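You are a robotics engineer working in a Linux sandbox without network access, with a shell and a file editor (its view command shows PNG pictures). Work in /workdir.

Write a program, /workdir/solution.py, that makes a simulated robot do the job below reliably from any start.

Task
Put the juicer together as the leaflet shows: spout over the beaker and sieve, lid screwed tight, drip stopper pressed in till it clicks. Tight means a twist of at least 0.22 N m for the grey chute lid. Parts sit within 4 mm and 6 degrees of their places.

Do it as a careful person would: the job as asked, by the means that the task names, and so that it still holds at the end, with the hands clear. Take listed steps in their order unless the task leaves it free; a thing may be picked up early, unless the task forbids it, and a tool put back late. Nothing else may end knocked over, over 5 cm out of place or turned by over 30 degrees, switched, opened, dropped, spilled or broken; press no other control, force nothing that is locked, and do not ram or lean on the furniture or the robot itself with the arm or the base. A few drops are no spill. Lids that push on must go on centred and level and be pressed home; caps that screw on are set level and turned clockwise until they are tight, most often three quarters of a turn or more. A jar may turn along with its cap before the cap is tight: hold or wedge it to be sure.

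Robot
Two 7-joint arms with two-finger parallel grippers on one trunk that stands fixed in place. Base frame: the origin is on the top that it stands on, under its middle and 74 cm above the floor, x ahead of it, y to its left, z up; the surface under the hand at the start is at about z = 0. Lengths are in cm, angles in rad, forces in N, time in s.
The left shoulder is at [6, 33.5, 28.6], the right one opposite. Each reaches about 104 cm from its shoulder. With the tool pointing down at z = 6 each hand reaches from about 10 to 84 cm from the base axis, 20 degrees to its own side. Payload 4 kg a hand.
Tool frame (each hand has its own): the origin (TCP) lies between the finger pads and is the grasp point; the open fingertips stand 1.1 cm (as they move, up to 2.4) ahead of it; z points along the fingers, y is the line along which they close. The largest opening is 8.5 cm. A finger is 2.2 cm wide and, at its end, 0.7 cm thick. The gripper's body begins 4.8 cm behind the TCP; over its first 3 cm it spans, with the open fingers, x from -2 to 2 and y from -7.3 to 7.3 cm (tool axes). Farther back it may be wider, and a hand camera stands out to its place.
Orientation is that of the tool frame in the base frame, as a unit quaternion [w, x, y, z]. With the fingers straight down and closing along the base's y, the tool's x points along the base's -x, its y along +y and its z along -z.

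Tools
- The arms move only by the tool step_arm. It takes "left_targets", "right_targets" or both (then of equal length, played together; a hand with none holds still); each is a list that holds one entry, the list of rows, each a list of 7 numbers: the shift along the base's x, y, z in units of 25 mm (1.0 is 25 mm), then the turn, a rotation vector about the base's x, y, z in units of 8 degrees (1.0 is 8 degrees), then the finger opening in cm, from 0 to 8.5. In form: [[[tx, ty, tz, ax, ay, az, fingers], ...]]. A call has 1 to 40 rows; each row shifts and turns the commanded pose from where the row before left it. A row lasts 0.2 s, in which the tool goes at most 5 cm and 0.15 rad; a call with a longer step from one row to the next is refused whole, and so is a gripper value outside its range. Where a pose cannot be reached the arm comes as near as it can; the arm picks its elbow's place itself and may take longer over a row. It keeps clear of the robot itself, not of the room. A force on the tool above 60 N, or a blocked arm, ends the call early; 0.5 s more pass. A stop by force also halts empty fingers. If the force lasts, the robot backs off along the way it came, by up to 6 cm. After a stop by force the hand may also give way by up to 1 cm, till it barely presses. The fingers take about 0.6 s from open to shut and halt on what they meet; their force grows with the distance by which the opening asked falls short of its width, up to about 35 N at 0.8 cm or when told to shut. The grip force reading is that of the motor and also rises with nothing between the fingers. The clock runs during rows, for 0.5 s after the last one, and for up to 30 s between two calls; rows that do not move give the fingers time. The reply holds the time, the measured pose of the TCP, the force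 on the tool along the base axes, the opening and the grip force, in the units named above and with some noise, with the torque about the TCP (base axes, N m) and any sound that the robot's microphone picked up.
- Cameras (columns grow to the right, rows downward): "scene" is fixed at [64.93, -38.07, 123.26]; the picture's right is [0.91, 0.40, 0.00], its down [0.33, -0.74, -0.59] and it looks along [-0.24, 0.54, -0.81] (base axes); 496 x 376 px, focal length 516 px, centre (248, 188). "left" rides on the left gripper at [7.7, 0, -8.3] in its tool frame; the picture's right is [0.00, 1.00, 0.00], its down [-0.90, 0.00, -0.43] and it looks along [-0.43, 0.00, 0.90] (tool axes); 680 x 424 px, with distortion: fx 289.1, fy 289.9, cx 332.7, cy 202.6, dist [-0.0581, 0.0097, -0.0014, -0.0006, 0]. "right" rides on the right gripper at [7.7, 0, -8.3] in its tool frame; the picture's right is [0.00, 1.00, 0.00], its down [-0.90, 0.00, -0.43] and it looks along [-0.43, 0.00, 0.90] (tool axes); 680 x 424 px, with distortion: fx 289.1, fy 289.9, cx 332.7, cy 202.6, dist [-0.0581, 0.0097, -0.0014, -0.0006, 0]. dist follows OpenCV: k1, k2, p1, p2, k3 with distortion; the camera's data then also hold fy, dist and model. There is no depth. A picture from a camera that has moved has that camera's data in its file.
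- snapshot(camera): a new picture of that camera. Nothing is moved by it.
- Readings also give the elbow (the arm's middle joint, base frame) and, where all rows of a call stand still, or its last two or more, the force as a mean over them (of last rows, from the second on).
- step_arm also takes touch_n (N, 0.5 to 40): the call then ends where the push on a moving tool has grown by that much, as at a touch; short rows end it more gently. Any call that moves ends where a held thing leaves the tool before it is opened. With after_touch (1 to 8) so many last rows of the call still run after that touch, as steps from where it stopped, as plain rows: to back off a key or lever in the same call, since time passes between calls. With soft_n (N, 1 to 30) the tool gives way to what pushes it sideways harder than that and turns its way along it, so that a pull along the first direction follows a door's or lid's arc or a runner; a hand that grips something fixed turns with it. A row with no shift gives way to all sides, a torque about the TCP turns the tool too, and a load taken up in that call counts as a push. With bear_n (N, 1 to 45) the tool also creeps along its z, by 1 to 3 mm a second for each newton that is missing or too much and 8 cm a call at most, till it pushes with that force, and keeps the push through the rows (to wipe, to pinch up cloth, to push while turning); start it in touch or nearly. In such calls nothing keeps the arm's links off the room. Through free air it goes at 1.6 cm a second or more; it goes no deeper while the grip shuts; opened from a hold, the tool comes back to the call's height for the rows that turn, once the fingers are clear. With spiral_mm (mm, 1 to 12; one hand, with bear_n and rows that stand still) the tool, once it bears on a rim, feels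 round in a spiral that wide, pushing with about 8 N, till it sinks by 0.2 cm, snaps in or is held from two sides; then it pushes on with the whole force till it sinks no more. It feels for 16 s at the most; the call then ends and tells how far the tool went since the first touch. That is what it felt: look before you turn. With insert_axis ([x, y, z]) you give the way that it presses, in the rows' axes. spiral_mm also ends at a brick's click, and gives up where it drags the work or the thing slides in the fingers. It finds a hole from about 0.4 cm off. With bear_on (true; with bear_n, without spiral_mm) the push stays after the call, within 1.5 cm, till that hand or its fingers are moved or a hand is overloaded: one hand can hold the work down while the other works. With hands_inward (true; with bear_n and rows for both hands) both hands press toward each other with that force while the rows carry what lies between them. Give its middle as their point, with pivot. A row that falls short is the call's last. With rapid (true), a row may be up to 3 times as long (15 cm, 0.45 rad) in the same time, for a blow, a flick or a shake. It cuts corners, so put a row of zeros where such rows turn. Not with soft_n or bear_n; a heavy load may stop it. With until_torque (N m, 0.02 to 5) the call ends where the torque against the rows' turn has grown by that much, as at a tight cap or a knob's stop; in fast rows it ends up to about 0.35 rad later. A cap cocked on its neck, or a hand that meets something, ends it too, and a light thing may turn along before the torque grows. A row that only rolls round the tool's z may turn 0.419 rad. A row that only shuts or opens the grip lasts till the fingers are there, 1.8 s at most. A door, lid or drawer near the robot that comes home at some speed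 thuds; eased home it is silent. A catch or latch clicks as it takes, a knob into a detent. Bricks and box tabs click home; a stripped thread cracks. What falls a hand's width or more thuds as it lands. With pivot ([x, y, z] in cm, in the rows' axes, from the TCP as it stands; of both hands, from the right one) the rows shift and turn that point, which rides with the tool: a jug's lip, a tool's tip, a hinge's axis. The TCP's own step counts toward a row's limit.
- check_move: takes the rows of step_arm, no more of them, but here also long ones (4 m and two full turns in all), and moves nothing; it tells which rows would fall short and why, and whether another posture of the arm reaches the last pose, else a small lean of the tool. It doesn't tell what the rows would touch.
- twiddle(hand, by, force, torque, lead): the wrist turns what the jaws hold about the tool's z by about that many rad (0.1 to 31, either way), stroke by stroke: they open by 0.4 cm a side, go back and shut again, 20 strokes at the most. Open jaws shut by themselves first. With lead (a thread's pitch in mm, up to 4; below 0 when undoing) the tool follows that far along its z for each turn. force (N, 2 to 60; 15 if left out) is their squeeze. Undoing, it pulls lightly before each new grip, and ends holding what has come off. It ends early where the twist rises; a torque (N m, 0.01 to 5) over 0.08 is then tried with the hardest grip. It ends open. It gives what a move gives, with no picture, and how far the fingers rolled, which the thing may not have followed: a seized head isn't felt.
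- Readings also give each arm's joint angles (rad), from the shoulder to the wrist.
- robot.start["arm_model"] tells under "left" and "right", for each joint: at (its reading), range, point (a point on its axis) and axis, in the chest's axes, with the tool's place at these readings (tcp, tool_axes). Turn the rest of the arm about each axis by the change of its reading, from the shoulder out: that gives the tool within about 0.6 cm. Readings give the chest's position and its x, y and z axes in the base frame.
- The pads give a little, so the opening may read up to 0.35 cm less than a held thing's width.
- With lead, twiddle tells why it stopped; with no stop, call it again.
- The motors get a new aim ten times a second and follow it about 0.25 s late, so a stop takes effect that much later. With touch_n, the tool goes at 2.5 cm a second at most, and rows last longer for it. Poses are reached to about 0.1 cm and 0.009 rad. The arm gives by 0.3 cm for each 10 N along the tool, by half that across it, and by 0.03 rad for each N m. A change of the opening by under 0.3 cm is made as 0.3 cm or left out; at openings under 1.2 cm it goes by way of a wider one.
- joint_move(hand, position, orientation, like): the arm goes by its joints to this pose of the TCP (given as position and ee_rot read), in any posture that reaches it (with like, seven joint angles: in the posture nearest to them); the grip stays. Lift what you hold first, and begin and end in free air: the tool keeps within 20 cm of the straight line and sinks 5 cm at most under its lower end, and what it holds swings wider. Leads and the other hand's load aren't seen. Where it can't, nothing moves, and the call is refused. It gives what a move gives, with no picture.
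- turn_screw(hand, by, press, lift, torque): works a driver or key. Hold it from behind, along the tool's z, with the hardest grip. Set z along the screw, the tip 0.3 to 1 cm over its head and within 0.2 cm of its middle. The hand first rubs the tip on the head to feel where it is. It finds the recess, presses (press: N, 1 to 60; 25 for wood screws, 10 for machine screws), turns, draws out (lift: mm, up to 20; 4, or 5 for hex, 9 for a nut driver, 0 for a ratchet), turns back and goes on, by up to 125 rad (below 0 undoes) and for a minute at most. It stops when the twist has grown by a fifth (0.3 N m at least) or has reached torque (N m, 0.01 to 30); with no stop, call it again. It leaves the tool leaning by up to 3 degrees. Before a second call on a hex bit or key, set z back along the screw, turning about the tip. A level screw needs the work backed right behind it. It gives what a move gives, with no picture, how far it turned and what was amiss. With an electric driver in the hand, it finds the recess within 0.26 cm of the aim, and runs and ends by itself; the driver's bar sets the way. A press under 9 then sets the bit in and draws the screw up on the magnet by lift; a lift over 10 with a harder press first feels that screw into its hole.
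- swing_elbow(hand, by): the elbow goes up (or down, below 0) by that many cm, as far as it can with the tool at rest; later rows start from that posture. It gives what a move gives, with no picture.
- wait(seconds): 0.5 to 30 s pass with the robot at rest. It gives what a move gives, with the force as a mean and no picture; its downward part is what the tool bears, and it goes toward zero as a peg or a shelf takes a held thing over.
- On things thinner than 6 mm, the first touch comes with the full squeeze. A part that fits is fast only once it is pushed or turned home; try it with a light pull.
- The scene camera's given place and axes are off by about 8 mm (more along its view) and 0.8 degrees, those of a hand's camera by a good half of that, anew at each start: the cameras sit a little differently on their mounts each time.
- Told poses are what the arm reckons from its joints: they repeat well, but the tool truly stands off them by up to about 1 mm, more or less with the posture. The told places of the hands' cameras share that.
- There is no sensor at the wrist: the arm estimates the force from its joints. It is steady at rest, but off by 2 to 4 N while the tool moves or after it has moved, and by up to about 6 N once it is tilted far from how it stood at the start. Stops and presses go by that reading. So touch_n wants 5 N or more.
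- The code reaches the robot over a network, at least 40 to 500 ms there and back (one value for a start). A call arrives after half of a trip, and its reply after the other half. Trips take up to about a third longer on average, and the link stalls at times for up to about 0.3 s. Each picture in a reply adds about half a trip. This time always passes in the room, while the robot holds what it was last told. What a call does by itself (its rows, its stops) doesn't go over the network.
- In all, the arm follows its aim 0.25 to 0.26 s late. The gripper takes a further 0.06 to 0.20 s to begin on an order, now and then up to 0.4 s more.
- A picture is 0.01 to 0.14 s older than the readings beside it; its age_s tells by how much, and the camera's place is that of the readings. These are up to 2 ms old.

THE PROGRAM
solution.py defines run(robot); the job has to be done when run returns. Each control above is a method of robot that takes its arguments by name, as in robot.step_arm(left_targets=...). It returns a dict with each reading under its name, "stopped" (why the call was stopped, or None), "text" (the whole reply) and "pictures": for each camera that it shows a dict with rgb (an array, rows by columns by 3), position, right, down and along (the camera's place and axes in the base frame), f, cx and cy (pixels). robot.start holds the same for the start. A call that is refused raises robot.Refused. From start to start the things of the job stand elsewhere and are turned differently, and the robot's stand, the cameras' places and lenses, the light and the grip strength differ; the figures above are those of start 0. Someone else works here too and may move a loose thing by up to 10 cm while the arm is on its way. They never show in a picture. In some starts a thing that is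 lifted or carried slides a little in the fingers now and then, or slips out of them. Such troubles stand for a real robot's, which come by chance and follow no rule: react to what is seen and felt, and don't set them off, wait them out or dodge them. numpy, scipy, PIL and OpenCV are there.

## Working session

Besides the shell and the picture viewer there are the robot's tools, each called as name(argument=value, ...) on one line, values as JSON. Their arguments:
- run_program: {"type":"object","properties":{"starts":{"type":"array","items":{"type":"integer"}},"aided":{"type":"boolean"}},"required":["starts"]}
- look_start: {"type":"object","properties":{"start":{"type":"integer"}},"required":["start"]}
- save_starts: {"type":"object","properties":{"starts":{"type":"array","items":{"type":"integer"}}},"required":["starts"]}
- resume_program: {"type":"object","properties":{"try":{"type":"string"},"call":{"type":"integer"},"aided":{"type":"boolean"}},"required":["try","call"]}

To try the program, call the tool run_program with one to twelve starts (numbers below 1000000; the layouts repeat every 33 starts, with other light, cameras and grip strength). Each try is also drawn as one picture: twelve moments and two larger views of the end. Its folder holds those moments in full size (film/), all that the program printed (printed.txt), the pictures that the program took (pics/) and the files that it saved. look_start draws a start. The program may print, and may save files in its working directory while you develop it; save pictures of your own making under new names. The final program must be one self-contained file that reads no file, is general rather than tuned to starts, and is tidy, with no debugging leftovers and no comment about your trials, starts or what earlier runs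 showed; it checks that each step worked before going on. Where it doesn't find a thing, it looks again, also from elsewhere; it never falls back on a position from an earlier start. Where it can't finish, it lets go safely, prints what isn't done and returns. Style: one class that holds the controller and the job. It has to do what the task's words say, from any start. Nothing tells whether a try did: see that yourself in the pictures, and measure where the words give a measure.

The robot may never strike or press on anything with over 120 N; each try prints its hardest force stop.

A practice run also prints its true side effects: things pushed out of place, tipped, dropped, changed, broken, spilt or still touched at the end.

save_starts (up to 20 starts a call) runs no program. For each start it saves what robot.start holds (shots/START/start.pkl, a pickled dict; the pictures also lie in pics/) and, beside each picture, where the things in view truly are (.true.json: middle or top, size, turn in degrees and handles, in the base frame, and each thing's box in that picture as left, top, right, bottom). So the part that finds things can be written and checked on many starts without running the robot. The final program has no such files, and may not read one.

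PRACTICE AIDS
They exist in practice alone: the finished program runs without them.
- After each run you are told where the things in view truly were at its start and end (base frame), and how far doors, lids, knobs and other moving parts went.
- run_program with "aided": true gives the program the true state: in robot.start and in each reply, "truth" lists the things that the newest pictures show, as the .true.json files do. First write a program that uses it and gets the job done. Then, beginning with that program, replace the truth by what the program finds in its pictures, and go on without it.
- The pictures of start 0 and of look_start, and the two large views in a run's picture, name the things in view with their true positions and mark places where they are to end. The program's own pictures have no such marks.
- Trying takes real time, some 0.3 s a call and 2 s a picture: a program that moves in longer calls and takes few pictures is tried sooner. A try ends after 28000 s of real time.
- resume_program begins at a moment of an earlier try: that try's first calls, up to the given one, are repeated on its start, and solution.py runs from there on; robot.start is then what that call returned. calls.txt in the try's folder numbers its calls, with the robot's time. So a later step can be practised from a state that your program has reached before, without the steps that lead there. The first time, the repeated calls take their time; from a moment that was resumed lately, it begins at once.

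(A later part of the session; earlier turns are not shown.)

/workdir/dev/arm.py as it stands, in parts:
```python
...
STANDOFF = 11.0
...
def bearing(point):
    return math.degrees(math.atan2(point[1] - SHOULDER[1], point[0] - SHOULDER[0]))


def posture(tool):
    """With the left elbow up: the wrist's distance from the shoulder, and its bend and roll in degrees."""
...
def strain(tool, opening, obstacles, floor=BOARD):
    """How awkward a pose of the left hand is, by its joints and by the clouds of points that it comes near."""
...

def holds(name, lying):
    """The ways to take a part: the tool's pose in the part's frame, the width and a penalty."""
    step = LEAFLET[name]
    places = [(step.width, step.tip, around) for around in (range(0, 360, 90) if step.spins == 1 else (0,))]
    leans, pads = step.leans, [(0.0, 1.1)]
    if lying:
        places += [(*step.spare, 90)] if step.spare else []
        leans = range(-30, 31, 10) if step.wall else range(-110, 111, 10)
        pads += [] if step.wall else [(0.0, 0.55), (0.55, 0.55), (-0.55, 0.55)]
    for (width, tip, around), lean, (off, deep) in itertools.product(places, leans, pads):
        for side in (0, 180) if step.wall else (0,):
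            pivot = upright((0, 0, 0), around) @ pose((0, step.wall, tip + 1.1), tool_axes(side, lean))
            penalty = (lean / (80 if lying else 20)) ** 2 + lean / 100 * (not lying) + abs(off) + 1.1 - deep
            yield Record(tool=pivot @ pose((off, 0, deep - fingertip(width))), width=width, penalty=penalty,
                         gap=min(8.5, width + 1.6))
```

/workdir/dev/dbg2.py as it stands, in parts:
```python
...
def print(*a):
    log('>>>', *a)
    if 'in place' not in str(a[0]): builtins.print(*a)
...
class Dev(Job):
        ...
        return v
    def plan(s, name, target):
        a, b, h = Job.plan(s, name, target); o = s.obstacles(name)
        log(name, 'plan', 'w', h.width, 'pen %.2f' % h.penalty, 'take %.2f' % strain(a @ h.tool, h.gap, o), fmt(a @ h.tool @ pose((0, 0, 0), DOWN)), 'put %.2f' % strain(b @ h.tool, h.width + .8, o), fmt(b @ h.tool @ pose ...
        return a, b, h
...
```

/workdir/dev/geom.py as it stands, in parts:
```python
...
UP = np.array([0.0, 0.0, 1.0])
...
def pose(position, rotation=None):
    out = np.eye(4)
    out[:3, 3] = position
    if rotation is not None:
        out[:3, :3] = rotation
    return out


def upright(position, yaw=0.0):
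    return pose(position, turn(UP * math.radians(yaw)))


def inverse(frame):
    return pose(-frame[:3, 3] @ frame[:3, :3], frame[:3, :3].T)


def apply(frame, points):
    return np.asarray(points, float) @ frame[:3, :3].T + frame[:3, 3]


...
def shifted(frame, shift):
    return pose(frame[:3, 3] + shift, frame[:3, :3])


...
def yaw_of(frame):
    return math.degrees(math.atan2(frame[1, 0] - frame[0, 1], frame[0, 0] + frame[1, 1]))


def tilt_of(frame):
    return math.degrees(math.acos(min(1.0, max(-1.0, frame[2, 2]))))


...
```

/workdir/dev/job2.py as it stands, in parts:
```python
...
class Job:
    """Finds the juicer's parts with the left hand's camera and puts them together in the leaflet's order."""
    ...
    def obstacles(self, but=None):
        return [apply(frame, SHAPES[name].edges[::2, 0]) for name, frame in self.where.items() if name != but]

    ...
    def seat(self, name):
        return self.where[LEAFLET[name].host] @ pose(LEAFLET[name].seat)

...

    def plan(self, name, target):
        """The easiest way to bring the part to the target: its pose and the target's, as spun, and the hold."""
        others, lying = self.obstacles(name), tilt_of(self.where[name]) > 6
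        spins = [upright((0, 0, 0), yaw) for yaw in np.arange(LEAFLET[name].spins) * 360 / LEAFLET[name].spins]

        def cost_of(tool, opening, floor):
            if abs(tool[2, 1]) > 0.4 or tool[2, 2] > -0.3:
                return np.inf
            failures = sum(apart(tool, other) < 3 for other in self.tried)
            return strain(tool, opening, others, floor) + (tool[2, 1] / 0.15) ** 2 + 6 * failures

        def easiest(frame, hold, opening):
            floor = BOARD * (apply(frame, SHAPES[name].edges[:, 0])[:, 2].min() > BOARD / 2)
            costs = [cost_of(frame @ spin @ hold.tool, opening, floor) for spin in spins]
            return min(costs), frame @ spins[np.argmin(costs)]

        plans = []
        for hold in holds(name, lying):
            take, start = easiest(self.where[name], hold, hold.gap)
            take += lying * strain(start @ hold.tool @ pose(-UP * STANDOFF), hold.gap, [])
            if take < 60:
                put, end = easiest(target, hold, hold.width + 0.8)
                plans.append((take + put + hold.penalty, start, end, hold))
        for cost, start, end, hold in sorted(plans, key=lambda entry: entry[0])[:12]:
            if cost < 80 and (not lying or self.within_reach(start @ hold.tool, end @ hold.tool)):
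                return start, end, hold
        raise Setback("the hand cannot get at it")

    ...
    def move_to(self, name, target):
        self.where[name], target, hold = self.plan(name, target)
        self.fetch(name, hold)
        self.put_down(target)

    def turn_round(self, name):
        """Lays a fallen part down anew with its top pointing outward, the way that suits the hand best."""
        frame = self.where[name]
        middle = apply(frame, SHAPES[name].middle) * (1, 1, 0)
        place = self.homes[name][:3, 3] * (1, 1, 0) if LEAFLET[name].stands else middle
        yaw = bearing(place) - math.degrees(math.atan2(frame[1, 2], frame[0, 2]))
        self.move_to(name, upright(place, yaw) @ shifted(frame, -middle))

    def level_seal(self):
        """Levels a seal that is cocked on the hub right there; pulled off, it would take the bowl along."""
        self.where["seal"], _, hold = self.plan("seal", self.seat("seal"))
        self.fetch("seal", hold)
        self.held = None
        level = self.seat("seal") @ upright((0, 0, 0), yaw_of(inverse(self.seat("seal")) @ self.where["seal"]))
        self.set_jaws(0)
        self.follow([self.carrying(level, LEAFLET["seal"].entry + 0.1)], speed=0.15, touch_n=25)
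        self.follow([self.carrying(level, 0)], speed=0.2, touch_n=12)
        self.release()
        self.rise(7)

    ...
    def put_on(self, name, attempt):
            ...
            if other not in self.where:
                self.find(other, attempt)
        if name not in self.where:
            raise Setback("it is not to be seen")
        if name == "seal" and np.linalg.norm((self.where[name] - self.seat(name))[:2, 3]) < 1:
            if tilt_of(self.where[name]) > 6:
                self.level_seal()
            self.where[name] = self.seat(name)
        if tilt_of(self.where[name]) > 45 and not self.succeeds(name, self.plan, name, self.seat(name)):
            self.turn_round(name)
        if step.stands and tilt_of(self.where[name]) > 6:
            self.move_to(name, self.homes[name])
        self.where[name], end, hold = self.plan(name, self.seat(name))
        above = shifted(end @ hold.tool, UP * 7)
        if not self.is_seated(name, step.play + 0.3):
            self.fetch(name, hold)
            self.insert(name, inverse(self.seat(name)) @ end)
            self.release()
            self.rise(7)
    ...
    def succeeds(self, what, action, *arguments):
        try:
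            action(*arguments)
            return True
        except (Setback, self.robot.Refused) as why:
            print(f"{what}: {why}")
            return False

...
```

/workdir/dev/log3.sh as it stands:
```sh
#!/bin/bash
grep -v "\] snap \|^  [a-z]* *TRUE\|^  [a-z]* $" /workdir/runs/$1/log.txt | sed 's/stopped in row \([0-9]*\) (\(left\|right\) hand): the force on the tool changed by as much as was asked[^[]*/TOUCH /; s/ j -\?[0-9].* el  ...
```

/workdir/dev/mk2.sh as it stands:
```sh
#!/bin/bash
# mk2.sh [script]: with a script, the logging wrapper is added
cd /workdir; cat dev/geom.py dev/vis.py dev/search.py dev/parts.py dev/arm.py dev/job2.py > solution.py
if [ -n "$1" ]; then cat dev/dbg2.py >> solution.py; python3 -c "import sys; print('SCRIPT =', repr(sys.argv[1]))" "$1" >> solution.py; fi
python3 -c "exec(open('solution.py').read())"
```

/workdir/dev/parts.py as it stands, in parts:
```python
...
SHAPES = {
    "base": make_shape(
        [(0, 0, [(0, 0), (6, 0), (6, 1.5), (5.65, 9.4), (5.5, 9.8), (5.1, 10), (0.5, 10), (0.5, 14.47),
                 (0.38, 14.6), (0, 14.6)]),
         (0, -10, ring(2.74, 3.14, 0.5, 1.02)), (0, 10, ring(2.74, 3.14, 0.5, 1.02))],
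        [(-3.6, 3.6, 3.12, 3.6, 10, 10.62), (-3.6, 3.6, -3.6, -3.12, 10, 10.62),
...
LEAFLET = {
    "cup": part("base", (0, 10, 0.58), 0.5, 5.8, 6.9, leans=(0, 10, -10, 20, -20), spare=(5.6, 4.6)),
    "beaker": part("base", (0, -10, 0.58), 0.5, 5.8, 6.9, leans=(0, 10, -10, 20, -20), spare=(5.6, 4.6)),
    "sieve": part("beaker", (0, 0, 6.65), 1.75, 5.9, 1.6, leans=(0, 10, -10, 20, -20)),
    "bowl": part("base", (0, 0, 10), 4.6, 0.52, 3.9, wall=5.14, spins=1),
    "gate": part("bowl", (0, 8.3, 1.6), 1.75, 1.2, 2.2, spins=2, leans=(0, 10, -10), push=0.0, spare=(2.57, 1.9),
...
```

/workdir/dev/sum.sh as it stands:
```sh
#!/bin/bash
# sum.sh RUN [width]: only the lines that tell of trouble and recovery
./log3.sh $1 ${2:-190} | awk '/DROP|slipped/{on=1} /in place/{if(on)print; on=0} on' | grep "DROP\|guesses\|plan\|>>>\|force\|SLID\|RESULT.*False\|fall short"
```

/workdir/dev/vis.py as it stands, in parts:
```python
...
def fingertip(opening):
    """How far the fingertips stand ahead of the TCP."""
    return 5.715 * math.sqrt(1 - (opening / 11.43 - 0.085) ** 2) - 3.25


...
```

```bash
cd /workdir/dev && ./sum.sh 046_start144 | tail -25; echo; ./sum.sh 046_start147 | tail -14; ls ../runs/046_start144/*.pkl | tail -8;  ls ../runs/046_start147/*.pkl | tail -8; ls ../runs/046_start144
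```

```text
   DROP stopper row 4
>>> stopper: it slipped out of the fingers
   guesses stopper 2s 0.73 [35.2 34.6  1.8] t90 | 0.58 [34.9 34.8  1.4] t0 | 0.36 [34.9 34.7  2.1] t178 | 0.15 [41.  39.1  1.8] t91 TRUE@114 [35.3, 34.6, 1.8] yaw 74.0 tilt 92 z [0.7, 2.8]
   guesses seal 2s 0.81 [40.9 33.5  1.6] t0 | 0.62 [40.9 33.5  1.6] t179 | 0.37 [41.  33.5  2. ] t93 | 0.29 [41.1 32.5  2.6] t87 TRUE@120 [41.0, 33.5, 1.6] yaw 90.0 tilt 0 z [0.9, 2.2]
>>> stopper: the hand cannot get at it
>>> stopper: the hand cannot get at it
   guesses stopper 3s 0.75 [35.2 34.6  1.8] t90 | 0.57 [34.9 34.9  1.4] t0 | 0.35 [34.9 34.8  2.1] t178 | 0.16 [40.6 40.   1.1] t0 TRUE@128 [35.3, 34.6, 1.8] yaw 74.0 tilt 92 z [0.7, 2.8]
>>> stopper: the hand cannot get at it
>>> stopper: the hand cannot get at it
   guesses stopper 3s 0.73 [35.2 34.7  1.8] t90 | 0.52 [35.  34.8  1.4] t0 | 0.34 [35.  34.8  2. ] t179 | 0.15 [40.9 45.4  1.5] t93 TRUE@136 [35.3, 34.6, 1.8] yaw 74.0 tilt 92 z [0.7, 2.8]
>>> stopper: the hand cannot get at it
>>> stopper: the hand cannot get at it
   guesses stopper 2s 0.74 [35.2 34.6  1.8] t90 | 0.49 [34.9 34.8  1.4] t0 | 0.33 [34.9 34.8  2.1] t178 | 0.15 [40.8 45.4  1.5] t91 TRUE@144 [35.3, 34.6, 1.8] yaw 74.0 tilt 92 z [0.7, 2.8]
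>>> stopper: the hand cannot get at it
>>> stopper: the hand cannot get at it
   guesses stopper 2s 0.73 [35.2 34.7  1.8] t90 | 0.55 [34.9 34.9  1.4] t0 | 0.33 [34.8 34.8  2. ] t179 | 0.16 [40.6 40.   1.2] t0 TRUE@152 [35.3, 34.6, 1.8] yaw 74.0 tilt 92 z [0.7, 2.8]
>>> stopper: the hand cannot get at it
>>> stopper: the hand cannot get at it
   guesses stopper 3s 0.74 [35.2 34.7  1.8] t90 | 0.46 [34.9 34.8  1.4] t0 | 0.31 [34.9 34.8  2. ] t180 | 0.16 [40.8 45.4  1.5] t92 TRUE@160 [35.3, 34.6, 1.8] yaw 74.0 tilt 92 z [0.7, 2.8]
>>> stopper: the hand cannot get at it
>>> stopper: the hand cannot get at it
>>> Not done: stopper, seal, wiper, basket, auger, lid, hopper, pusher

   guesses seal 2s 0.87 [32.7 34.   1.6] t0 | 0.65 [32.7 34.   1.6] t180 | 0.46 [32.9 34.2  1.6] t87 | 0.36 [31.5 34.9  2.7] t90 TRUE@185 [32.6, 34.0, 1.6] yaw 90.0 tilt 180 z [0.9, 2.2]
   guesses seal 0s  TRUE@185 [32.6, 34.0, 1.6] yaw 90.0 tilt 180 z [0.9, 2.2]
>>> seal: the hand cannot get at it
   guesses seal 2s 0.89 [32.6 34.   1.6] t0 | 0.67 [32.6 34.   1.6] t179 | 0.37 [32.6 33.9  2.5] t90 | 0.37 [33.2 34.5  1.8] t92 TRUE@193 [32.6, 34.0, 1.6] yaw 90.0 tilt 180 z [0.9, 2.2]
>>> seal: the hand cannot get at it
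   guesses seal 2s 0.88 [32.6 34.   1.6] t0 | 0.67 [32.6 34.   1.6] t179 | 0.41 [32.6 34.1  2.2] t84 | 0.38 [33.2 34.5  1.7] t92 TRUE@201 [32.6, 34.0, 1.6] yaw 90.0 tilt 180 z [0.9, 2.2]
>>> seal: the hand cannot get at it
   guesses seal 3s 0.89 [32.6 34.   1.6] t0 | 0.67 [32.6 34.   1.6] t179 | 0.41 [32.6 34.1  2.3] t86 | 0.33 [32.1 34.4  2. ] t89 TRUE@209 [32.6, 34.0, 1.6] yaw 90.0 tilt 180 z [0.9, 2.2]
>>> seal: the hand cannot get at it
   guesses seal 2s 0.89 [32.6 34.   1.6] t0 | 0.67 [32.6 34.   1.6] t179 | 0.40 [32.6 34.1  2.3] t86 | 0.35 [32.2 34.4  1.9] t93 TRUE@217 [32.6, 34.0, 1.6] yaw 90.0 tilt 180 z [0.9, 2.2]
>>> seal: the hand cannot get at it
   guesses seal 2s 0.88 [32.6 34.   1.6] t0 | 0.67 [32.6 34.   1.6] t179 | 0.37 [32.6 34.1  2.3] t93 | 0.35 [33.3 34.5  2.1] t92 TRUE@225 [32.6, 34.0, 1.6] yaw 90.0 tilt 180 z [0.9, 2.2]
>>> seal: the hand cannot get at it
>>> Not done: seal, wiper, basket, auger, lid, hopper, pusher
../runs/046_start144/v142.pkl
../runs/046_start144/v144.pkl
../runs/046_start144/v148.pkl
../runs/046_start144/v150.pkl
../runs/046_start144/v152.pkl
../runs/046_start144/v156.pkl
../runs/046_start144/v158.pkl
../runs/046_start144/v160.pkl
../runs/046_start147/v207.pkl
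../runs/046_start147/v209.pkl
../runs/046_start147/v213.pkl
../runs/046_start147/v215.pkl
../runs/046_start147/v217.pkl
../runs/046_start147/v221.pkl
../runs/046_start147/v223.pkl
../runs/046_start147/v225.pkl
calls.txt
film
film.png
log.txt
pics
printed.txt
solution.py
v003.pkl
v005.pkl
v007.pkl
v010.pkl
v014.pkl
v016.pkl
v018.pkl
v020.pkl
v022.pkl
v024.pkl
v027.pkl
v030.pkl
v032.pkl
v035.pkl
v037.pkl
v039.pkl
v042.pkl
v045.pkl
v047.pkl
v050.pkl
v054.pkl
v056.pkl
v059.pkl
v062.pkl
v064.pkl
v067.pkl
v069.pkl
v071.pkl
v074.pkl
v077.pkl
v079.pkl
v082.pkl
v084.pkl
v086.pkl
v089.pkl
v092.pkl
v094.pkl
v097.pkl
v099.pkl
v101.pkl
v104.pkl
v110.pkl
v112.pkl
v114.pkl
v116.pkl
v118.pkl
v120.pkl
v124.pkl
v126.pkl
v128.pkl
v132.pkl
v134.pkl
v136.pkl
v140.pkl
v142.pkl
v144.pkl
v148.pkl
v150.pkl
v152.pkl
v156.pkl
v158.pkl
v160.pkl
```

```bash
cd /workdir/dev && cat > off.py <<'EOF'
import pickle, time
src=''.join(open('/workdir/dev/%s.py'%f).read() for f in ('geom','vis','search','parts','arm','job2'))
exec(src)
np.set_printoptions(precision=2,suppress=True,linewidth=200)
class Fake:
    class Refused(Exception): pass
    start={}
def load(path):
    p=pickle.load(open('/workdir/runs/'+path,'rb')); j=Job(Fake()); vars(j).update(p['state']); j.within_reach=lambda a,b: True
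    return j
def fmt(F): return '%s tilt %.0f yaw %.0f' % (F[:3, 3].round(2), tilt_of(F), yaw_of(F))
EOF
cat > o1.py <<'EOF'
exec(open('off.py').read())
j=load('046_start144/v120.pkl')
for n,F in j.where.items(): print(n,fmt(F), F[:3,2])
name='stopper'
others=j.obstacles(name)
R=[]
for h in holds(name,True):
    for yaw in range(0,360,15):
        t=j.where[name]@upright((0,0,0),yaw)@h.tool
        if abs(t[2,1])>0.4 or t[2,2]>-0.3: continue
        R.append((strain(t,h.gap,others),strain(t,h.gap,[]),strain(t@pose(-UP*STANDOFF),h.gap,[]),h.width,h.penalty,t[:3,2],t[:3,1],posture(t)))
R.sort(key=lambda r:r[0]+r[2])
for r in R[:14]: print(*[np.round(x,2) for x in r])
EOF
python3 o1.py
```

```text
base [23.47 35.05  1.04] tilt 0 yaw 0 [0. 0. 1.]
auger [32.39 10.54  1.04] tilt 0 yaw -0 [-0.  0.  1.]
hopper [33.83 58.37  1.09] tilt 0 yaw 0 [0. 0. 1.]
basket [32.41  0.48  1.02] tilt 0 yaw 0 [ 0. -0.  1.]
lid [20.6  57.83  1.13] tilt 0 yaw 0 [-0.  0.  1.]
sieve [23.56 25.04  8.27] tilt 0 yaw 120 [0. 0. 1.]
wiper [32.94 70.53  0.96] tilt 0 yaw 0 [-0.  0.  1.]
bowl [23.46 35.07 11.04] tilt 0 yaw 0 [0. 0. 1.]
pusher [21.35 69.61  0.88] tilt 0 yaw 0 [0. 0. 1.]
gate [23.44 43.38 12.64] tilt 0 yaw -178 [0. 0. 1.]
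cup [23.48 45.09  1.62] tilt 0 yaw -120 [0. 0. 1.]
beaker [23.52 25.06  1.62] tilt 0 yaw 120 [0. 0. 1.]
stopper [36.39 34.31  1.82] tilt 90 yaw 164 [-0.96  0.28  0.  ]
0.24 0.24 0.02 1.7 2.99 [-0.33  0.1  -0.94] [-0.28 -0.96  0.  ] [ 38.96  43.59 189.58]
0.24 0.24 0.02 1.7 2.99 [-0.33  0.1  -0.94] [-0.28 -0.96  0.  ] [ 39.3   44.03 189.54]
0.37 0.12 0.03 1.7 2.66 [-0.17  0.05 -0.98] [-0.28 -0.96  0.  ] [ 34.17  29.78 192.74]
0.41 0.32 0.02 1.7 2.11 [-0.17  0.05 -0.98] [-0.28 -0.96  0.  ] [ 34.67  30.25 192.58]
0.53 0.32 0.03 1.7 2.11 [-0.17  0.05 -0.98] [-0.28 -0.96  0.  ] [ 34.33  29.83 192.67]
0.63 0.12 0.03 1.7 2.66 [-0.17  0.05 -0.98] [-0.28 -0.96  0.  ] [ 33.84  29.36 192.83]
1.02 0.99 0.02 1.7 2.66 [-0.17  0.05 -0.98] [-0.28 -0.96  0.  ] [ 35.16  30.73 192.42]
1.04 0.98 0.02 1.7 2.66 [-0.17  0.05 -0.98] [-0.28 -0.96  0.  ] [ 34.83  30.3  192.51]
2.17 2.17 0.02 1.7 2.44 [-0.33  0.1  -0.94] [-0.28 -0.96  0.  ] [ 39.44  43.94 189.49]
2.2 2.2 0.02 1.7 2.44 [-0.33  0.1  -0.94] [-0.28 -0.96  0.  ] [ 39.78  44.37 189.45]
12.34 0.07 0.04 1.7 2.37 [-0.  0. -1.] [-0.28 -0.96  0.  ] [ 29.91  15.32 198.43]
21.01 21.01 0.02 1.7 2.99 [-0.33  0.1  -0.94] [-0.28 -0.96  0.  ] [ 39.92  44.29 189.4 ]
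21.31 21.31 0.02 1.7 2.99 [-0.33  0.1  -0.94] [-0.28 -0.96  0.  ] [ 40.26  44.73 189.37]
25.35 9.9 7.51 1.7 2.44 [-0.33  0.1  -0.94] [ 0.28  0.96 -0.  ] [39.78 44.37  9.45]
```

```bash
cd /workdir/dev && cat > o1.py <<'EOF'
exec(open('off.py').read())
j=load('046_start147/v193.pkl')
for n,F in j.homes.items(): print(n,fmt(F))
print(j.where.keys())
j.where['seal']=upright((32.6,34.0,1.02),0)
name='seal'
others=j.obstacles(name)
R=[]
for h in holds(name,True):
    for yaw in range(0,360,15):
        t=j.where[name]@upright((0,0,0),yaw)@h.tool
        if abs(t[2,1])>0.4 or t[2,2]>-0.3: continue
        R.append((strain(t,h.gap,others),strain(t,h.gap,[]),strain(t@pose(-UP*STANDOFF),h.gap,[]),h.width,h.penalty,t[:3,2],t[:3,1],posture(t),apply(inverse(h.tool),(0,0,.64))-UP*fingertip(h.width)))
R.sort(key=lambda r:r[0]+r[2]+r[4])
for r in R[:14]: print(*[np.round(x,2) for x in r])
EOF
python3 o1.py
```

```text
base [24.   34.99  1.17] tilt 0 yaw 0
auger [32.54 10.38  1.09] tilt 0 yaw 0
basket [32.55  0.39  1.03] tilt 0 yaw 0
hopper [33.89 58.26  0.93] tilt 0 yaw 0
pusher [21.41 69.46  0.85] tilt 0 yaw 0
wiper [32.95 70.45  0.92] tilt 0 yaw 0
bowl [20.03  6.33  1.01] tilt 0 yaw -0
seal [41.03 33.41  1.04] tilt 0 yaw 0
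lid [20.63 57.69  0.92] tilt 0 yaw -0
sieve [41.04 26.4   1.03] tilt 0 yaw 0
cup [41.73 51.68  1.04] tilt 0 yaw 0
stopper [41.02 39.49  1.11] tilt 0 yaw 0
beaker [41.07 17.49  0.82] tilt 0 yaw 0
gate [40.94 45.22  0.91] tilt 0 yaw -2
dict_keys(['base', 'auger', 'basket', 'pusher', 'wiper', 'bowl', 'sieve', 'beaker', 'cup', 'gate', 'stopper', 'lid', 'hopper'])
0.26 0.22 0.01 3.6 0.06 [-0.34  0.   -0.94] [-0. -1.  0.] [ 37.84  41.93 180.52] [ 0.25  0.   -0.4 ]
0.28 0.23 0.02 3.6 0.06 [-0.33  0.09 -0.94] [-0.26 -0.97  0.  ] [ 37.54  41.32 187.68] [ 0.25  0.   -0.4 ]
0.43 0.22 0.0 3.6 0.06 [-0.33 -0.09 -0.94] [ 0.26 -0.97  0.  ] [ 37.61  41.48 173.35] [ 0.25  0.   -0.4 ]
0.02 0.01 0.01 3.6 0.61 [-0.34  0.   -0.94] [-0. -1.  0.] [ 38.09  43.03 180.52] [0.25 0.   0.15]
0.03 0.01 0.02 3.6 0.61 [-0.33  0.09 -0.94] [-0.26 -0.97  0.  ] [ 37.78  42.43 187.74] [0.25 0.   0.15]
0.58 0.25 0.03 3.6 0.06 [-0.3   0.17 -0.94] [-0.5  -0.87  0.  ] [ 36.71  39.67 194.75] [ 0.25  0.   -0.4 ]
0.01 0.01 0.01 3.6 0.69 [-0.5   0.   -0.87] [-0. -1.  0.] [ 43.04  56.12 180.41] [0.37 0.   0.09]
0.11 0.0 0.0 3.6 0.61 [-0.33 -0.09 -0.94] [ 0.26 -0.97  0.  ] [ 37.86  42.58 173.3 ] [0.25 0.   0.15]
0.03 0.01 0.01 3.6 0.69 [-0.48  0.13 -0.87] [-0.26 -0.97  0.  ] [ 42.64  55.36 186.13] [0.37 0.   0.09]
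0.08 0.0 0.0 3.6 0.69 [-0.48 -0.13 -0.87] [ 0.26 -0.97  0.  ] [ 42.74  55.55 174.69] [0.37 0.   0.09]
0.02 0.02 0.01 3.6 0.8 [-0.64  0.   -0.77] [-0. -1.  0.] [ 47.67  68.44 180.35] [0.48 0.   0.02]
0.03 0.02 0.01 3.6 0.8 [-0.62  0.17 -0.77] [-0.26 -0.97  0.  ] [ 47.21  67.55 185.1 ] [0.48 0.   0.02]
0.21 0.03 0.03 3.6 0.61 [-0.3   0.17 -0.94] [-0.5  -0.87  0.  ] [ 36.95  40.77 194.87] [0.25 0.   0.15]
0.15 0.02 0.02 3.6 0.69 [-0.43  0.25 -0.87] [-0.5  -0.87  0.  ] [ 41.56  53.31 191.64] [0.37 0.   0.09]
```

```bash
cd /workdir/dev && python3 - <<'EOF'
s=open('job2.py').read()
def rep(a,b):
    global s
    assert s.count(a)==1,(a,s.count(a)); s=s.replace(a,b)
rep('''    def plan(self, name, target):
        """The easiest way to bring the part to the target: its pose and the target's, as spun, and the hold."""
        others, lying = self.obstacles(name), tilt_of(self.where[name]) > 6
''','''    def plan(self, name, target, awkward=False):
        """The easiest way to bring the part to the target: its pose and the target's, as spun, and the hold."""
        others, awkward = self.obstacles(name), awkward or tilt_of(self.where[name]) > 6
''')
rep('holds(name, lying):\n            take','holds(name, awkward):\n            take')
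rep('take += lying * strain','take += awkward * strain')
rep('(not lying or self.within_reach','(not awkward or self.within_reach')
rep('''self.where[name], target, hold = self.plan(name, target)
        self.fetch''','''self.where[name], target, hold = self.plan(name, target, awkward=True)
        self.fetch''')
a=s.index('    def turn_round'); b=s.index('    def level_seal')
s=s[:a]+'''    def set_aside(self, name):
        """Brings a part that is hard to get at into the open; if it lies, with its top outward, as suits the hand."""
        frame, target = self.where[name], self.homes[name]
        if tilt_of(frame) > 45:
            place = self.homes[name if LEAFLET[name].stands else "bowl"][:3, 3]
            yaw = bearing(place) - math.degrees(math.atan2(frame[1, 2], frame[0, 2]))
            target = upright(place * (1, 1, 0), yaw) @ shifted(frame, -apply(frame, SHAPES[name].middle) * (1, 1, 0))
        self.move_to(name, target)

'''+s[b:]
rep('''        if tilt_of(self.where[name]) > 45 and not self.succeeds(name, self.plan, name, self.seat(name)):
            self.turn_round(name)
''','''        if not self.succeeds(name, self.plan, name, self.seat(name)):
            self.set_aside(name)
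''')
open('job2.py','w').write(s)
s=open('arm.py').read()
rep('def holds(name, lying):\n    """The ways to take a part: the tool\'s pose in the part\'s frame, the width and a penalty."""','def holds(name, awkward):\n    """The ways to take a part, more of them where it is awkward: the tool\'s pose in its frame, and a penalty."""')
rep('    if lying:\n','    if awkward:\n')
rep('(80 if lying else 20)) ** 2 + lean / 100 * (not lying)','(80 if awkward else 20)) ** 2 + lean / 100 * (not awkward)')
open('arm.py','w').write(s)
s=open('dbg2.py').read()
rep('def plan(s, name, target):\n        a, b, h = Job.plan(s, name, target)','def plan(s, name, target, awkward=False):\n        a, b, h = Job.plan(s, name, target, awkward)')
open('dbg2.py','w').write(s)
EOF
grep -n "lying" job2.py arm.py
cat > o1.py <<'EOF'
exec(open('off.py').read())
j=load('046_start147/v193.pkl'); j.where['seal']=upright((32.6,34.0,1.02),0)
for n in j.undone|{'seal'}:
    if n in j.where:
        t=time.process_time()
        try: j.plan(n,j.seat(n)); print(n,'ok',time.process_time()-t)
        except Exception as e: print(n,repr(e))
t=time.process_time();a,b,h=j.plan('seal',j.homes['seal'],True); print(fmt(a@h.tool),fmt(b@h.tool),h.penalty,time.process_time()-t)
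j=load('046_start144/v120.pkl')
def mv(n,T):
    t=time.process_time();a,b,h=j.plan(n,T,True); print(fmt(a@h.tool),fmt(b@h.tool),h.penalty,time.process_time()-t); j.where[n]=b
j.move_to=mv; j.set_aside('stopper'); a,b,h=j.plan('stopper',j.seat('stopper')); print(fmt(a@h.tool),fmt(b@h.tool),h.penalty)
EOF
python3 o1.py
```

```text
hopper ok 0.098811329
seal Setback('the hand cannot get at it')
pusher ok 0.03839156399999999
lid ok 0.02986422199999994
wiper ok 0.06502744500000002
auger ok 0.03220224199999999
basket ok 0.04951980900000008
[33.2  34.    4.06] tilt 160 yaw 180 [41.61 33.57  4.07] tilt 160 yaw -165 0.6125 3.7735212700000003
[34.42 34.88  3.8 ] tilt 170 yaw 164 [20.3   5.71  3.8 ] tilt 170 yaw -63 2.6624999999999996 1.1087290960000002
[20.42  5.47  3.81] tilt 160 yaw 117 [23.5  24.49 15.84] tilt 110 yaw -90 1.8656250000000003
```

```bash
cd /workdir/dev && printf 'pass\npass\npass\n' > /tmp/cases.txt && ./mk2.sh "only(job,'046_start144/v120.pkl','stopper')"; grep -n "^120\|^ *120" ../runs/046_start144/calls.txt; grep -n "^185\|^ *185" ../runs/046_start147/calls.txt
```

```text
120:120 240.8 s snapshot
185:185 411.4 s snapshot
```

resume_program(try="046_start144", call=120, aided=true)

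```text
start 144: the program ran to its end; ended at 344 s after 56 calls; force stops 0; side effects: none; picture: runs/047_start144/film.png
truly, at the start (base frame, cm): orange beaker middle [41.0, 17.5, 5.1], turned 90.0 degrees; black pulp cup middle [41.7, 51.7, 5.1], turned 90.0 degrees; white sieve middle [41.0, 26.5, 2.4], turned 90.0 degrees; grey juicing bowl middle [20.0, 6.6, 3.9], turned 90.0 degrees; red seal middle [41.0, 33.5, 1.6], turned 90.0 degrees; green wiper ring middle [33.0, 70.5, 3.9], turned 90.0 degrees; strainer basket middle [32.5, 0.5, 4.4], turned 90.0 degrees; brown auger middle [32.5, 10.5, 3.8], turned 90.0 degrees; cream hopper middle [33.9, 58.3, 3.0], turned 90.0 degrees; black pusher middle [21.5, 69.5, 5.3], turned 90.0 degrees; yellow pulp gate middle [41.0, 45.3, 2.7], turned 90.0 degrees; grey chute lid middle [20.7, 57.8, 4.9], turned 90.0 degrees; orange drip stopper middle [41.0, 39.5, 2.4], turned 90.0 degrees; juicer base middle [23.5, 35.0, 8.2], turned 90.0 degrees; juicer board middle [29.5, 35.0, 1.1], turned 90.0 degrees
truly, at the end (base frame, cm): orange beaker middle [23.6, 25.1, 5.7], turned 46.0 degrees; black pulp cup middle [23.5, 45.0, 5.7], turned 105.0 degrees; white sieve middle [23.6, 25.1, 9.6], turned -15.0 degrees; grey juicing bowl middle [23.6, 35.1, 13.9], turned 90.0 degrees; red seal middle [41.0, 33.5, 1.6], turned 90.0 degrees; green wiper ring middle [33.0, 70.5, 3.9], turned 90.0 degrees; strainer basket middle [32.5, 0.5, 4.4], turned 90.0 degrees; brown auger middle [32.5, 10.5, 3.8], turned 90.0 degrees; cream hopper middle [33.9, 58.3, 3.0], turned 90.0 degrees; black pusher middle [21.5, 69.5, 5.3], turned 90.0 degrees; yellow pulp gate middle [23.5, 43.2, 14.3], turned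 90.0 degrees; grey chute lid middle [20.7, 57.8, 4.9], turned 90.0 degrees; orange drip stopper middle [23.6, 26.4, 14.6], turned -11.0 degrees; juicer base middle [23.5, 35.0, 8.2], turned 90.0 degrees; juicer board middle [29.5, 35.0, 1.1], turned 90.0 degrees
CASE pass
stopper: the hand cannot get at it
The juicer is put together.
```

```bash
cd /workdir/dev && ./log3.sh 047_start144 200 | grep -v "   fit" | cut -c1-200; ./mk2.sh "only(job,'046_start147/v185.pkl','seal')"
```

```text
CASE pass
  [1] 242s l  [39.14, 38.48, 19.65] yaw -70.0 tilt 0.2 F [1.7, -0.3, 0.6] g 8.5 0.0  
  [3] 246s l  [45.78, 35.31, 19.65] yaw -160.0 tilt 0.6 F [1.5, 1.2, 0.9] g 8.5 0.0  
  [5] 249s l  [42.65, 28.59, 19.68] yaw 110.0 tilt 0.2 F [2.4, 0.8, 0.4] g 8.5 0.0  
   guesses seal 1s 0.81 [40.9 33.5  1.7] t0 | 0.62 [40.9 33.5  1.6] t180 | 0.40 [40.9 33.6  2. ] t89 | 0.27 [41.2 32.5  2.7] t94 TRUE@6 [41.0, 33.5, 1.6] yaw 90.0 tilt 0 z [0.9, 2.2]
>>> stopper: the hand cannot get at it
  [7] check_move every row is in reach
stopper plan w 1.7 pen 2.66 take 0.37 [34.42 34.88  3.8 ] tilt 10 yaw 164 put 11.39 [20.3   5.71  3.8 ] tilt 10 yaw -63
  [8] 256s l  [36.34, 34.38, 14.64] yaw 163.8 tilt 10.2 F [2.2, -0.1, 2.5] g 3.29 0.0  
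  [10] 258s l  [34.83, 34.82, 6.03] yaw 163.4 tilt 10.5 F [1.2, 0.6, 1.2] g 3.29 0.2  
  [12] 259s l {'touch_n': 8} [34.52, 34.78, 3.91] yaw 163.4 tilt 10.3 F [2.1, -0.9, 3.6] g 3.29 0.1  
  [13] 261s l  [34.6, 34.71, 3.89] yaw 163.4 tilt 10.3 F [2.2, -0.7, 3.3] g 1.61 35.1  
   grip stopper [-0.08 -0.01  0.05] [0.  0.3 0.3]  above -11.68 true [0. 0. 0.] tilt 92 err [-0.08  0.05  0.14]
  [15] 262s l  [34.57, 34.8, 6.93] yaw 163.4 tilt 10.3 F [1.5, 0.2, -0.1] g 1.61 35.5  
  [16] 268s l  [20.2, 5.81, 6.81] yaw -62.3 tilt 10.3 F [1.0, 0.4, 1.8] g 1.61 35.7  
   grip stopper [-0.2   0.03  0.44] [-0.   0.3 -0.1] SLID above -9.15 true [-0.08 -0.   -0.07] tilt 92 err [ 0.14 -0.26 -0.34]
  [18] 271s l {'touch_n': 6} [20.06, 6.18, 3.88] yaw -62.6 tilt 10.4 F [0.8, -1.3, 2.5] g 1.61 35.7  TOUCH 
  [19] 272s l  [20.06, 6.19, 3.88] yaw -62.6 tilt 10.4 F [0.8, -0.7, 1.9] g 2.48 0.0  
  [20] 274s l  [20.06, 6.2, 10.88] yaw -62.6 tilt 10.4 F [0.6, 0.0, 0.6] g 2.48 0.0  
  [21] check_move every row is in reach
stopper plan w 1.7 pen 1.87 take 0.27 [20.42  5.47  3.81] tilt 20 yaw 117 put 10.39 [23.5  24.49 15.84] tilt 70 yaw -90
  [22] 281s l  [22.16, 2.14, 14.22] yaw 117.0 tilt 19.7 F [3.3, 0.6, 1.4] g 3.29 0.1  
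  [24] 282s l  [20.45, 5.38, 5.75] yaw 117.1 tilt 18.8 F [1.8, -0.2, 1.7] g 3.29 0.2  
  [26] 284s l {'touch_n': 8} [20.18, 5.9, 3.78] yaw 117.4 tilt 18.5 F [2.4, -0.1, 1.3] g 3.29 0.1  
  [27] 285s l  [20.18, 5.9, 3.79] yaw 117.4 tilt 18.5 F [2.2, 0.0, 1.1] g 1.61 35.7  
   grip stopper [-0.02  0.01  0.01] [-0.   0.1 -0.2]  above -11.78 true [0. 0. 0.] tilt 92 err [-0.05  0.05  0.06]
  [29] 287s l  [20.2, 5.87, 6.84] yaw 117.4 tilt 18.5 F [1.8, -0.8, -0.6] g 1.61 35.4  
  [30] 294s l  [23.56, 24.57, 17.62] yaw -89.6 tilt 70.1 F [4.4, -0.3, 0.7] g 1.65 35.9  
   grip stopper [0.09 0.02 0.01] [-0.   0.1 -0.2]  above 1.85 true [-0.06  0.05 -0.02] tilt 3 err [-0.02  0.01  0.06]
  [32] 297s l {'touch_n': 7} [23.35, 24.29, 15.77] yaw -90.9 tilt 70.4 F [5.7, -0.4, 2.6] g 1.68 35.4  
   grip stopper [ 0.26  0.05 -0.37] [-0.2  0.1 -0.9] SLID above 0.31 true [-0.03  0.03 -0.05] tilt 3 err [ 0.03 -0.26  0.32]
  [34] 298s l  [23.36, 24.63, 17.18] yaw -91.1 tilt 70.0 F [4.9, -0.6, -0.2] g 1.68 36.1  
   grip stopper [0.02 0.01 0.01] [-0.  -0.1 -0.1]  above 1.72 true [-0.04  0.03 -0.08] tilt 3 err [ 0.05 -0.22  0.33]
  [36] 301s l {'touch_n': 7} [23.32, 24.44, 16.25] yaw -91.6 tilt 69.8 F [3.9, -0.3, 0.8] g 1.68 35.7  TOUCH 
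  [37] 307s l {'bear_n': 10, 'spiral_mm': 3} [23.39, 24.07, 14.97] yaw -90.8 tilt 74.7 F [4.5, -0.1, 3.4] g 1.68 35.6 ['the left tool went since the first touch: [0.04, -0.24, -0.66]'] stopped in row 
   grip stopper [0.05 0.   0.03] [-0.   0.  -0.3]  above -0.31 true [ 0.03  0.03 -0.02] tilt 3 err [ 0.05 -0.29  0.29]
  [39] 309s l  [23.36, 24.29, 15.41] yaw -91.8 tilt 69.8 F [3.1, -4.3, 2.2] g 1.68 36.1  
  [40] 310s l  [23.31, 24.47, 15.37] yaw -91.8 tilt 69.8 F [2.5, -2.1, 1.3] g 2.55 0.0  
  [41] 311s l  [23.31, 24.47, 22.43] yaw -91.9 tilt 69.6 F [2.1, 0.2, 0.5] g 2.55 0.0  
   RESULT stopper True [-0.03  0.03 -0.08] tilt 1 yaw -91 TRUE@42 [23.5, 26.5, 14.7] yaw -10.0 tilt 0 z [13.5, 15.9]
  [43] 318s l  [25.17, 39.95, 21.05] yaw 160.2 tilt 0.5 F [1.9, 0.6, 1.5] g 1.65 0.0  
  [44] 319s l {'touch_n': 8} [25.25, 39.87, 18.1] yaw 160.2 tilt 0.2 F [2.2, 0.7, 1.4] g 1.65 0.0  
  [45] 320s l  [25.23, 39.88, 18.11] yaw 160.1 tilt 0.2 F [1.6, 1.4, 1.6] g 0.53 33.3  
  [46] 322s l {'bear_n': 18, 'bear_on': True} [25.25, 39.96, 18.08] yaw 160.1 tilt 0.2 F [-2.2, 2.1, 18.2] g 0.53 34.3  
  [47] 326s r  [23.54, 26.45, 21.25] yaw 70.0 tilt 0.2 F [0.8, -1.6, -0.3] g 0.0 28.4  
  [48] 328s r {'touch_n': 6} [23.5, 26.48, 18.35] yaw 70.0 tilt 0.3 F [0.0, -2.1, 3.5] g 0.0 25.6  
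  [49] 330s r {'bear_n': 20} [23.47, 26.41, 18.16] yaw 70.0 tilt 0.3 F [-1.0, -6.9, 18.7] g 0.0 26.1 ['heard: snap'] 
  [50] 334s r  [35.0, -25.08, 33.74] yaw -0.1 tilt 0.6 F [1.2, -0.5, -0.9] g 0.0 29.4  
  [51] 335s l  [25.22, 39.86, 17.45] yaw 160.1 tilt 0.3 F [0.7, 0.4, 1.8] g 1.61 0.2  
  [52] 336s l  [25.19, 39.88, 21.5] yaw 160.1 tilt 0.3 F [1.0, 0.3, 1.0] g 1.61 0.0  
  [53] 342s l  [23.45, 24.38, 22.82] yaw -89.7 tilt 69.9 F [4.4, -0.5, -0.3] g 1.61 0.0  
   RESULT stopper True [ 0.12 -0.   -0.2 ] tilt 0 yaw -91 TRUE@54 [23.6, 26.4, 14.6] yaw -11.0 tilt 0 z [13.4, 15.8]
>>> stopper: in place
  [55] 343s l  [23.49, 24.43, 22.83] yaw -89.7 tilt 69.9 F [4.4, -0.3, -0.4] g 2.42 0.0  
  [56] 344s l  [23.47, 24.43, 30.82] yaw -89.8 tilt 69.8 F [4.3, -0.1, -1.2] g 2.42 0.1  
>>> The juicer is put together.
END 
```

resume_program(try="046_start147", call=185, aided=true)

```text
start 147: the program ran to its end; ended at 493 s after 47 calls; force stops 0; side effects: none; picture: runs/048_start147/film.png
truly, at the start (base frame, cm): orange beaker middle [41.0, 17.5, 5.1], turned 90.0 degrees; black pulp cup middle [41.7, 51.7, 5.1], turned 90.0 degrees; white sieve middle [41.0, 26.5, 2.4], turned 90.0 degrees; grey juicing bowl middle [20.0, 6.6, 3.9], turned 90.0 degrees; red seal middle [41.0, 33.5, 1.6], turned 90.0 degrees; green wiper ring middle [33.0, 70.5, 3.9], turned 90.0 degrees; strainer basket middle [32.5, 0.5, 4.4], turned 90.0 degrees; brown auger middle [32.5, 10.5, 3.8], turned 90.0 degrees; cream hopper middle [33.9, 58.3, 3.0], turned 90.0 degrees; black pusher middle [21.5, 69.5, 5.3], turned 90.0 degrees; yellow pulp gate middle [41.0, 45.3, 2.7], turned 90.0 degrees; grey chute lid middle [20.7, 57.8, 4.9], turned 90.0 degrees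; orange drip stopper middle [41.0, 39.5, 2.4], turned 90.0 degrees; juicer base middle [23.5, 35.0, 8.2], turned 90.0 degrees; juicer board middle [29.5, 35.0, 1.1], turned 90.0 degrees
truly, at the end (base frame, cm): orange beaker middle [23.6, 25.1, 5.7], turned 46.0 degrees; black pulp cup middle [23.6, 44.9, 5.7], turned 108.0 degrees; white sieve middle [23.7, 25.1, 9.6], turned -15.0 degrees; grey juicing bowl middle [23.6, 35.0, 13.9], turned 90.0 degrees; red seal middle [23.6, 35.0, 12.8], turned 75.0 degrees; green wiper ring middle [33.0, 70.5, 3.9], turned 90.0 degrees; strainer basket middle [32.5, 0.5, 4.4], turned 90.0 degrees; brown auger middle [32.5, 10.5, 3.8], turned 90.0 degrees; cream hopper middle [33.9, 58.3, 3.0], turned 90.0 degrees; black pusher middle [21.5, 69.5, 5.3], turned 90.0 degrees; yellow pulp gate middle [23.6, 43.1, 14.3], turned 90.0 degrees; grey chute lid middle [20.7, 57.8, 4.9], turned 90.0 degrees; orange drip stopper middle [23.6, 26.3, 14.6], turned -20.0 degrees; juicer base middle [23.5, 35.0, 8.2], turned 90.0 degrees; juicer board middle [29.5, 35.0, 1.1], turned 90.0 degrees
CASE pass
seal: the hand cannot get at it
The juicer is put together.
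```

```bash
cd /workdir/dev && ./log3.sh 048_start147 200 | grep -v "   fit" | cut -c1-200
```

```text
CASE pass
  [1] 413s l  [21.34, 39.75, 30.88] yaw -65.1 tilt 0.2 F [0.9, -1.5, -0.8] g 8.51 0.0  
  [3] 417s l  [28.32, 37.07, 30.87] yaw -155.4 tilt 0.3 F [-1.3, 0.0, -0.3] g 8.51 0.0  
  [5] 422s l  [25.6, 30.26, 30.88] yaw 114.7 tilt 0.3 F [-0.2, 1.0, -0.1] g 8.51 0.2  
   guesses seal 2s 0.86 [32.6 34.   1.6] t0 | 0.65 [32.7 34.   1.6] t179 | 0.46 [32.8 34.2  1.6] t89 | 0.37 [32.2 33.3  2.4] t90 TRUE@6 [32.6, 34.0, 1.6] yaw 90.0 tilt 180 z [0.9, 2.2]
   guesses seal 0s  TRUE@6 [32.6, 34.0, 1.6] yaw 90.0 tilt 180 z [0.9, 2.2]
>>> seal: the hand cannot get at it
  [7] check_move every row is in reach
seal plan w 3.6 pen 0.61 take 0.02 [33.25 33.97  4.01] tilt 20 yaw 180 put 0.00 [41.61 33.57  4.07] tilt 20 yaw -165
  [8] 432s l  [37.05, 34.02, 14.41] yaw -179.8 tilt 20.0 F [0.3, 0.6, 0.3] g 5.25 0.1  
  [10] 434s l  [33.93, 33.98, 5.91] yaw 180.0 tilt 20.1 F [1.1, -0.2, 1.1] g 5.25 0.0  
  [12] 436s l {'touch_n': 8} [33.3, 34.01, 4.01] yaw -179.9 tilt 19.7 F [0.7, -1.1, 1.3] g 5.25 0.1  
  [13] 438s l  [33.3, 33.92, 4.07] yaw 180.0 tilt 19.6 F [0.5, -0.5, 1.7] g 3.37 2.3  stopped in row 1 (left hand): the held thing left the tool
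   grip seal [-0.02 -0.01  0.02] [ 0.   0.  -0.1]  above -11.14 true [0. 0. 0.] tilt 180 err [-0.06  0.04  0.05]
  [15] 440s l  [33.31, 33.96, 7.11] yaw 180.0 tilt 19.5 F [0.4, -0.9, -0.9] g 3.33 3.4  
  [16] 443s l  [41.65, 33.55, 7.06] yaw -165.1 tilt 19.8 F [0.1, 0.2, 0.3] g 3.33 3.1  
   grip seal [-0.06 -0.03  0.05] [ 0.  -0.1 -0. ]  above -8.17 true [-0.04  0.05  0.11] tilt 180 err [-0.08  0.1   0.12]
  [18] 448s l {'touch_n': 6} [41.73, 33.59, 3.8] yaw -165.2 tilt 19.5 F [0.6, 0.6, 4.1] g 3.29 3.3  
  [19] 449s l  [41.72, 33.59, 3.57] yaw -165.2 tilt 19.5 F [0.2, -0.1, 1.3] g 4.29 0.1  
  [20] 450s l  [41.74, 33.6, 10.64] yaw -165.2 tilt 19.2 F [0.1, 0.1, -1.2] g 4.29 0.0  
seal plan w 3.6 pen 0.00 take 0.01 [41.11 33.43  3.63] tilt 4 yaw -165 put 30.33 [23.6  34.95 14.72] tilt 4 yaw 165
  [21] 452s l  [41.81, 33.55, 14.66] yaw -165.1 tilt 4.0 F [-0.4, 0.1, -0.3] g 5.22 0.0  
  [23] 455s l  [41.3, 33.5, 5.52] yaw -164.6 tilt 4.2 F [-1.1, -1.2, 1.0] g 5.22 0.0  
  [25] 457s l {'touch_n': 8} [41.2, 33.4, 3.66] yaw -165.1 tilt 4.2 F [0.2, -1.2, 0.2] g 5.22 0.0  
  [26] 458s l  [41.19, 33.41, 3.68] yaw -165.1 tilt 4.2 F [0.3, -0.8, 1.2] g 3.29 3.1  
   grip seal [-0.06  0.03  0.05] [ 0.   0.1 -0. ]  above -11.19 true [0. 0. 0.] tilt 180 err [-0.06 -0.06 -0.  ]
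  [28] 460s l  [41.16, 33.42, 6.67] yaw -165.2 tilt 4.2 F [-0.7, -0.1, -0.7] g 3.29 2.8  
  [29] 464s l  [23.78, 34.95, 19.28] yaw 165.2 tilt 4.1 F [-1.3, 0.3, 0.9] g 3.29 3.0  
   grip seal [ 0.01 -0.04  0.02] [-0.  -0.2  0. ]  above 4.39 true [-0.   -0.02 -0.  ] tilt 180 err [-0.07 -0.   -0.03]
  [31] 468s l {'touch_n': 7} [23.73, 34.93, 16.77] yaw 165.1 tilt 3.9 F [0.0, -0.4, 0.1] g 3.59 15.9  
  [32] 469s l  [23.73, 34.93, 16.76] yaw 165.1 tilt 3.9 F [0.0, -0.5, 0.1] g 3.59 39.8  
   grip seal [-0.   -0.02 -0.08] [ 0.  -0.4 -0. ]  above 1.98 true [-0.07 -0.01 -0.02] tilt 180 err [-0.01 -0.03  0.06]
  [34] 472s l {'touch_n': 7} [23.71, 34.95, 15.16] yaw 164.6 tilt 4.3 F [0.4, -0.7, -2.4] g 3.59 39.7  TOUCH 
   grip seal [ 0.02 -0.03 -0.05] [-0.  -0.1  0. ]  above 0.35 true [-0.03 -0.01 -0.02] tilt 180 err [-0.03 -0.02  0.03]
  [36] 475s l  [23.62, 34.86, 15.23] yaw 164.6 tilt 4.3 F [0.1, 0.0, -0.5] g 4.37 0.0  
  [37] 477s l  [23.62, 34.9, 22.24] yaw 164.6 tilt 4.0 F [-0.2, 1.2, -0.9] g 4.37 0.1  
   RESULT seal True [ 0.08 -0.04  0.17] tilt 0 yaw 164 TRUE@38 [23.6, 34.9, 13.0] yaw 75.0 tilt 180 z [12.3, 13.6]
  [39] 479s l  [23.67, 34.96, 21.79] yaw 165.2 tilt 4.3 F [-0.4, -0.4, 0.7] g 2.29 0.0  
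  [40] 484s l {'touch_n': 6} [23.74, 34.92, 15.93] yaw 165.1 tilt 4.1 F [-0.8, -0.8, 0.4] g 2.29 0.1  TOUCH 
  [41] 485s l {'bear_n': 15} [23.64, 34.96, 15.85] yaw 165.1 tilt 3.8 F [-2.6, -0.2, 16.2] g 2.29 0.0  
  [42] 487s l {'bear_n': 45} [23.63, 34.96, 15.82] yaw 165.1 tilt 3.5 F [-8.7, 0.2, 44.0] g 2.41 4.5  
  [43] 488s l  [23.57, 35.0, 17.52] yaw 164.9 tilt 3.8 F [0.5, 0.1, -1.0] g 2.29 0.0  stopped in row 2 (left hand): the held thing left the tool
  [44] 490s l  [23.55, 34.95, 22.88] yaw 165.1 tilt 3.6 F [0.2, -0.6, -1.1] g 2.29 0.1  
   RESULT seal True [ 0.06 -0.03 -0.02] tilt 0 yaw 164 TRUE@45 [23.6, 35.0, 12.8] yaw 75.0 tilt 180 z [12.1, 13.4]
>>> seal: in place
  [46] 492s l  [23.55, 34.96, 22.85] yaw 165.1 tilt 3.2 F [-0.5, -0.2, -0.4] g 3.07 0.0  
  [47] 493s l  [23.61, 34.95, 30.85] yaw 165.1 tilt 3.1 F [0.3, -1.4, -1.2] g 3.07 0.0  
>>> The juicer is put together.
END 
```

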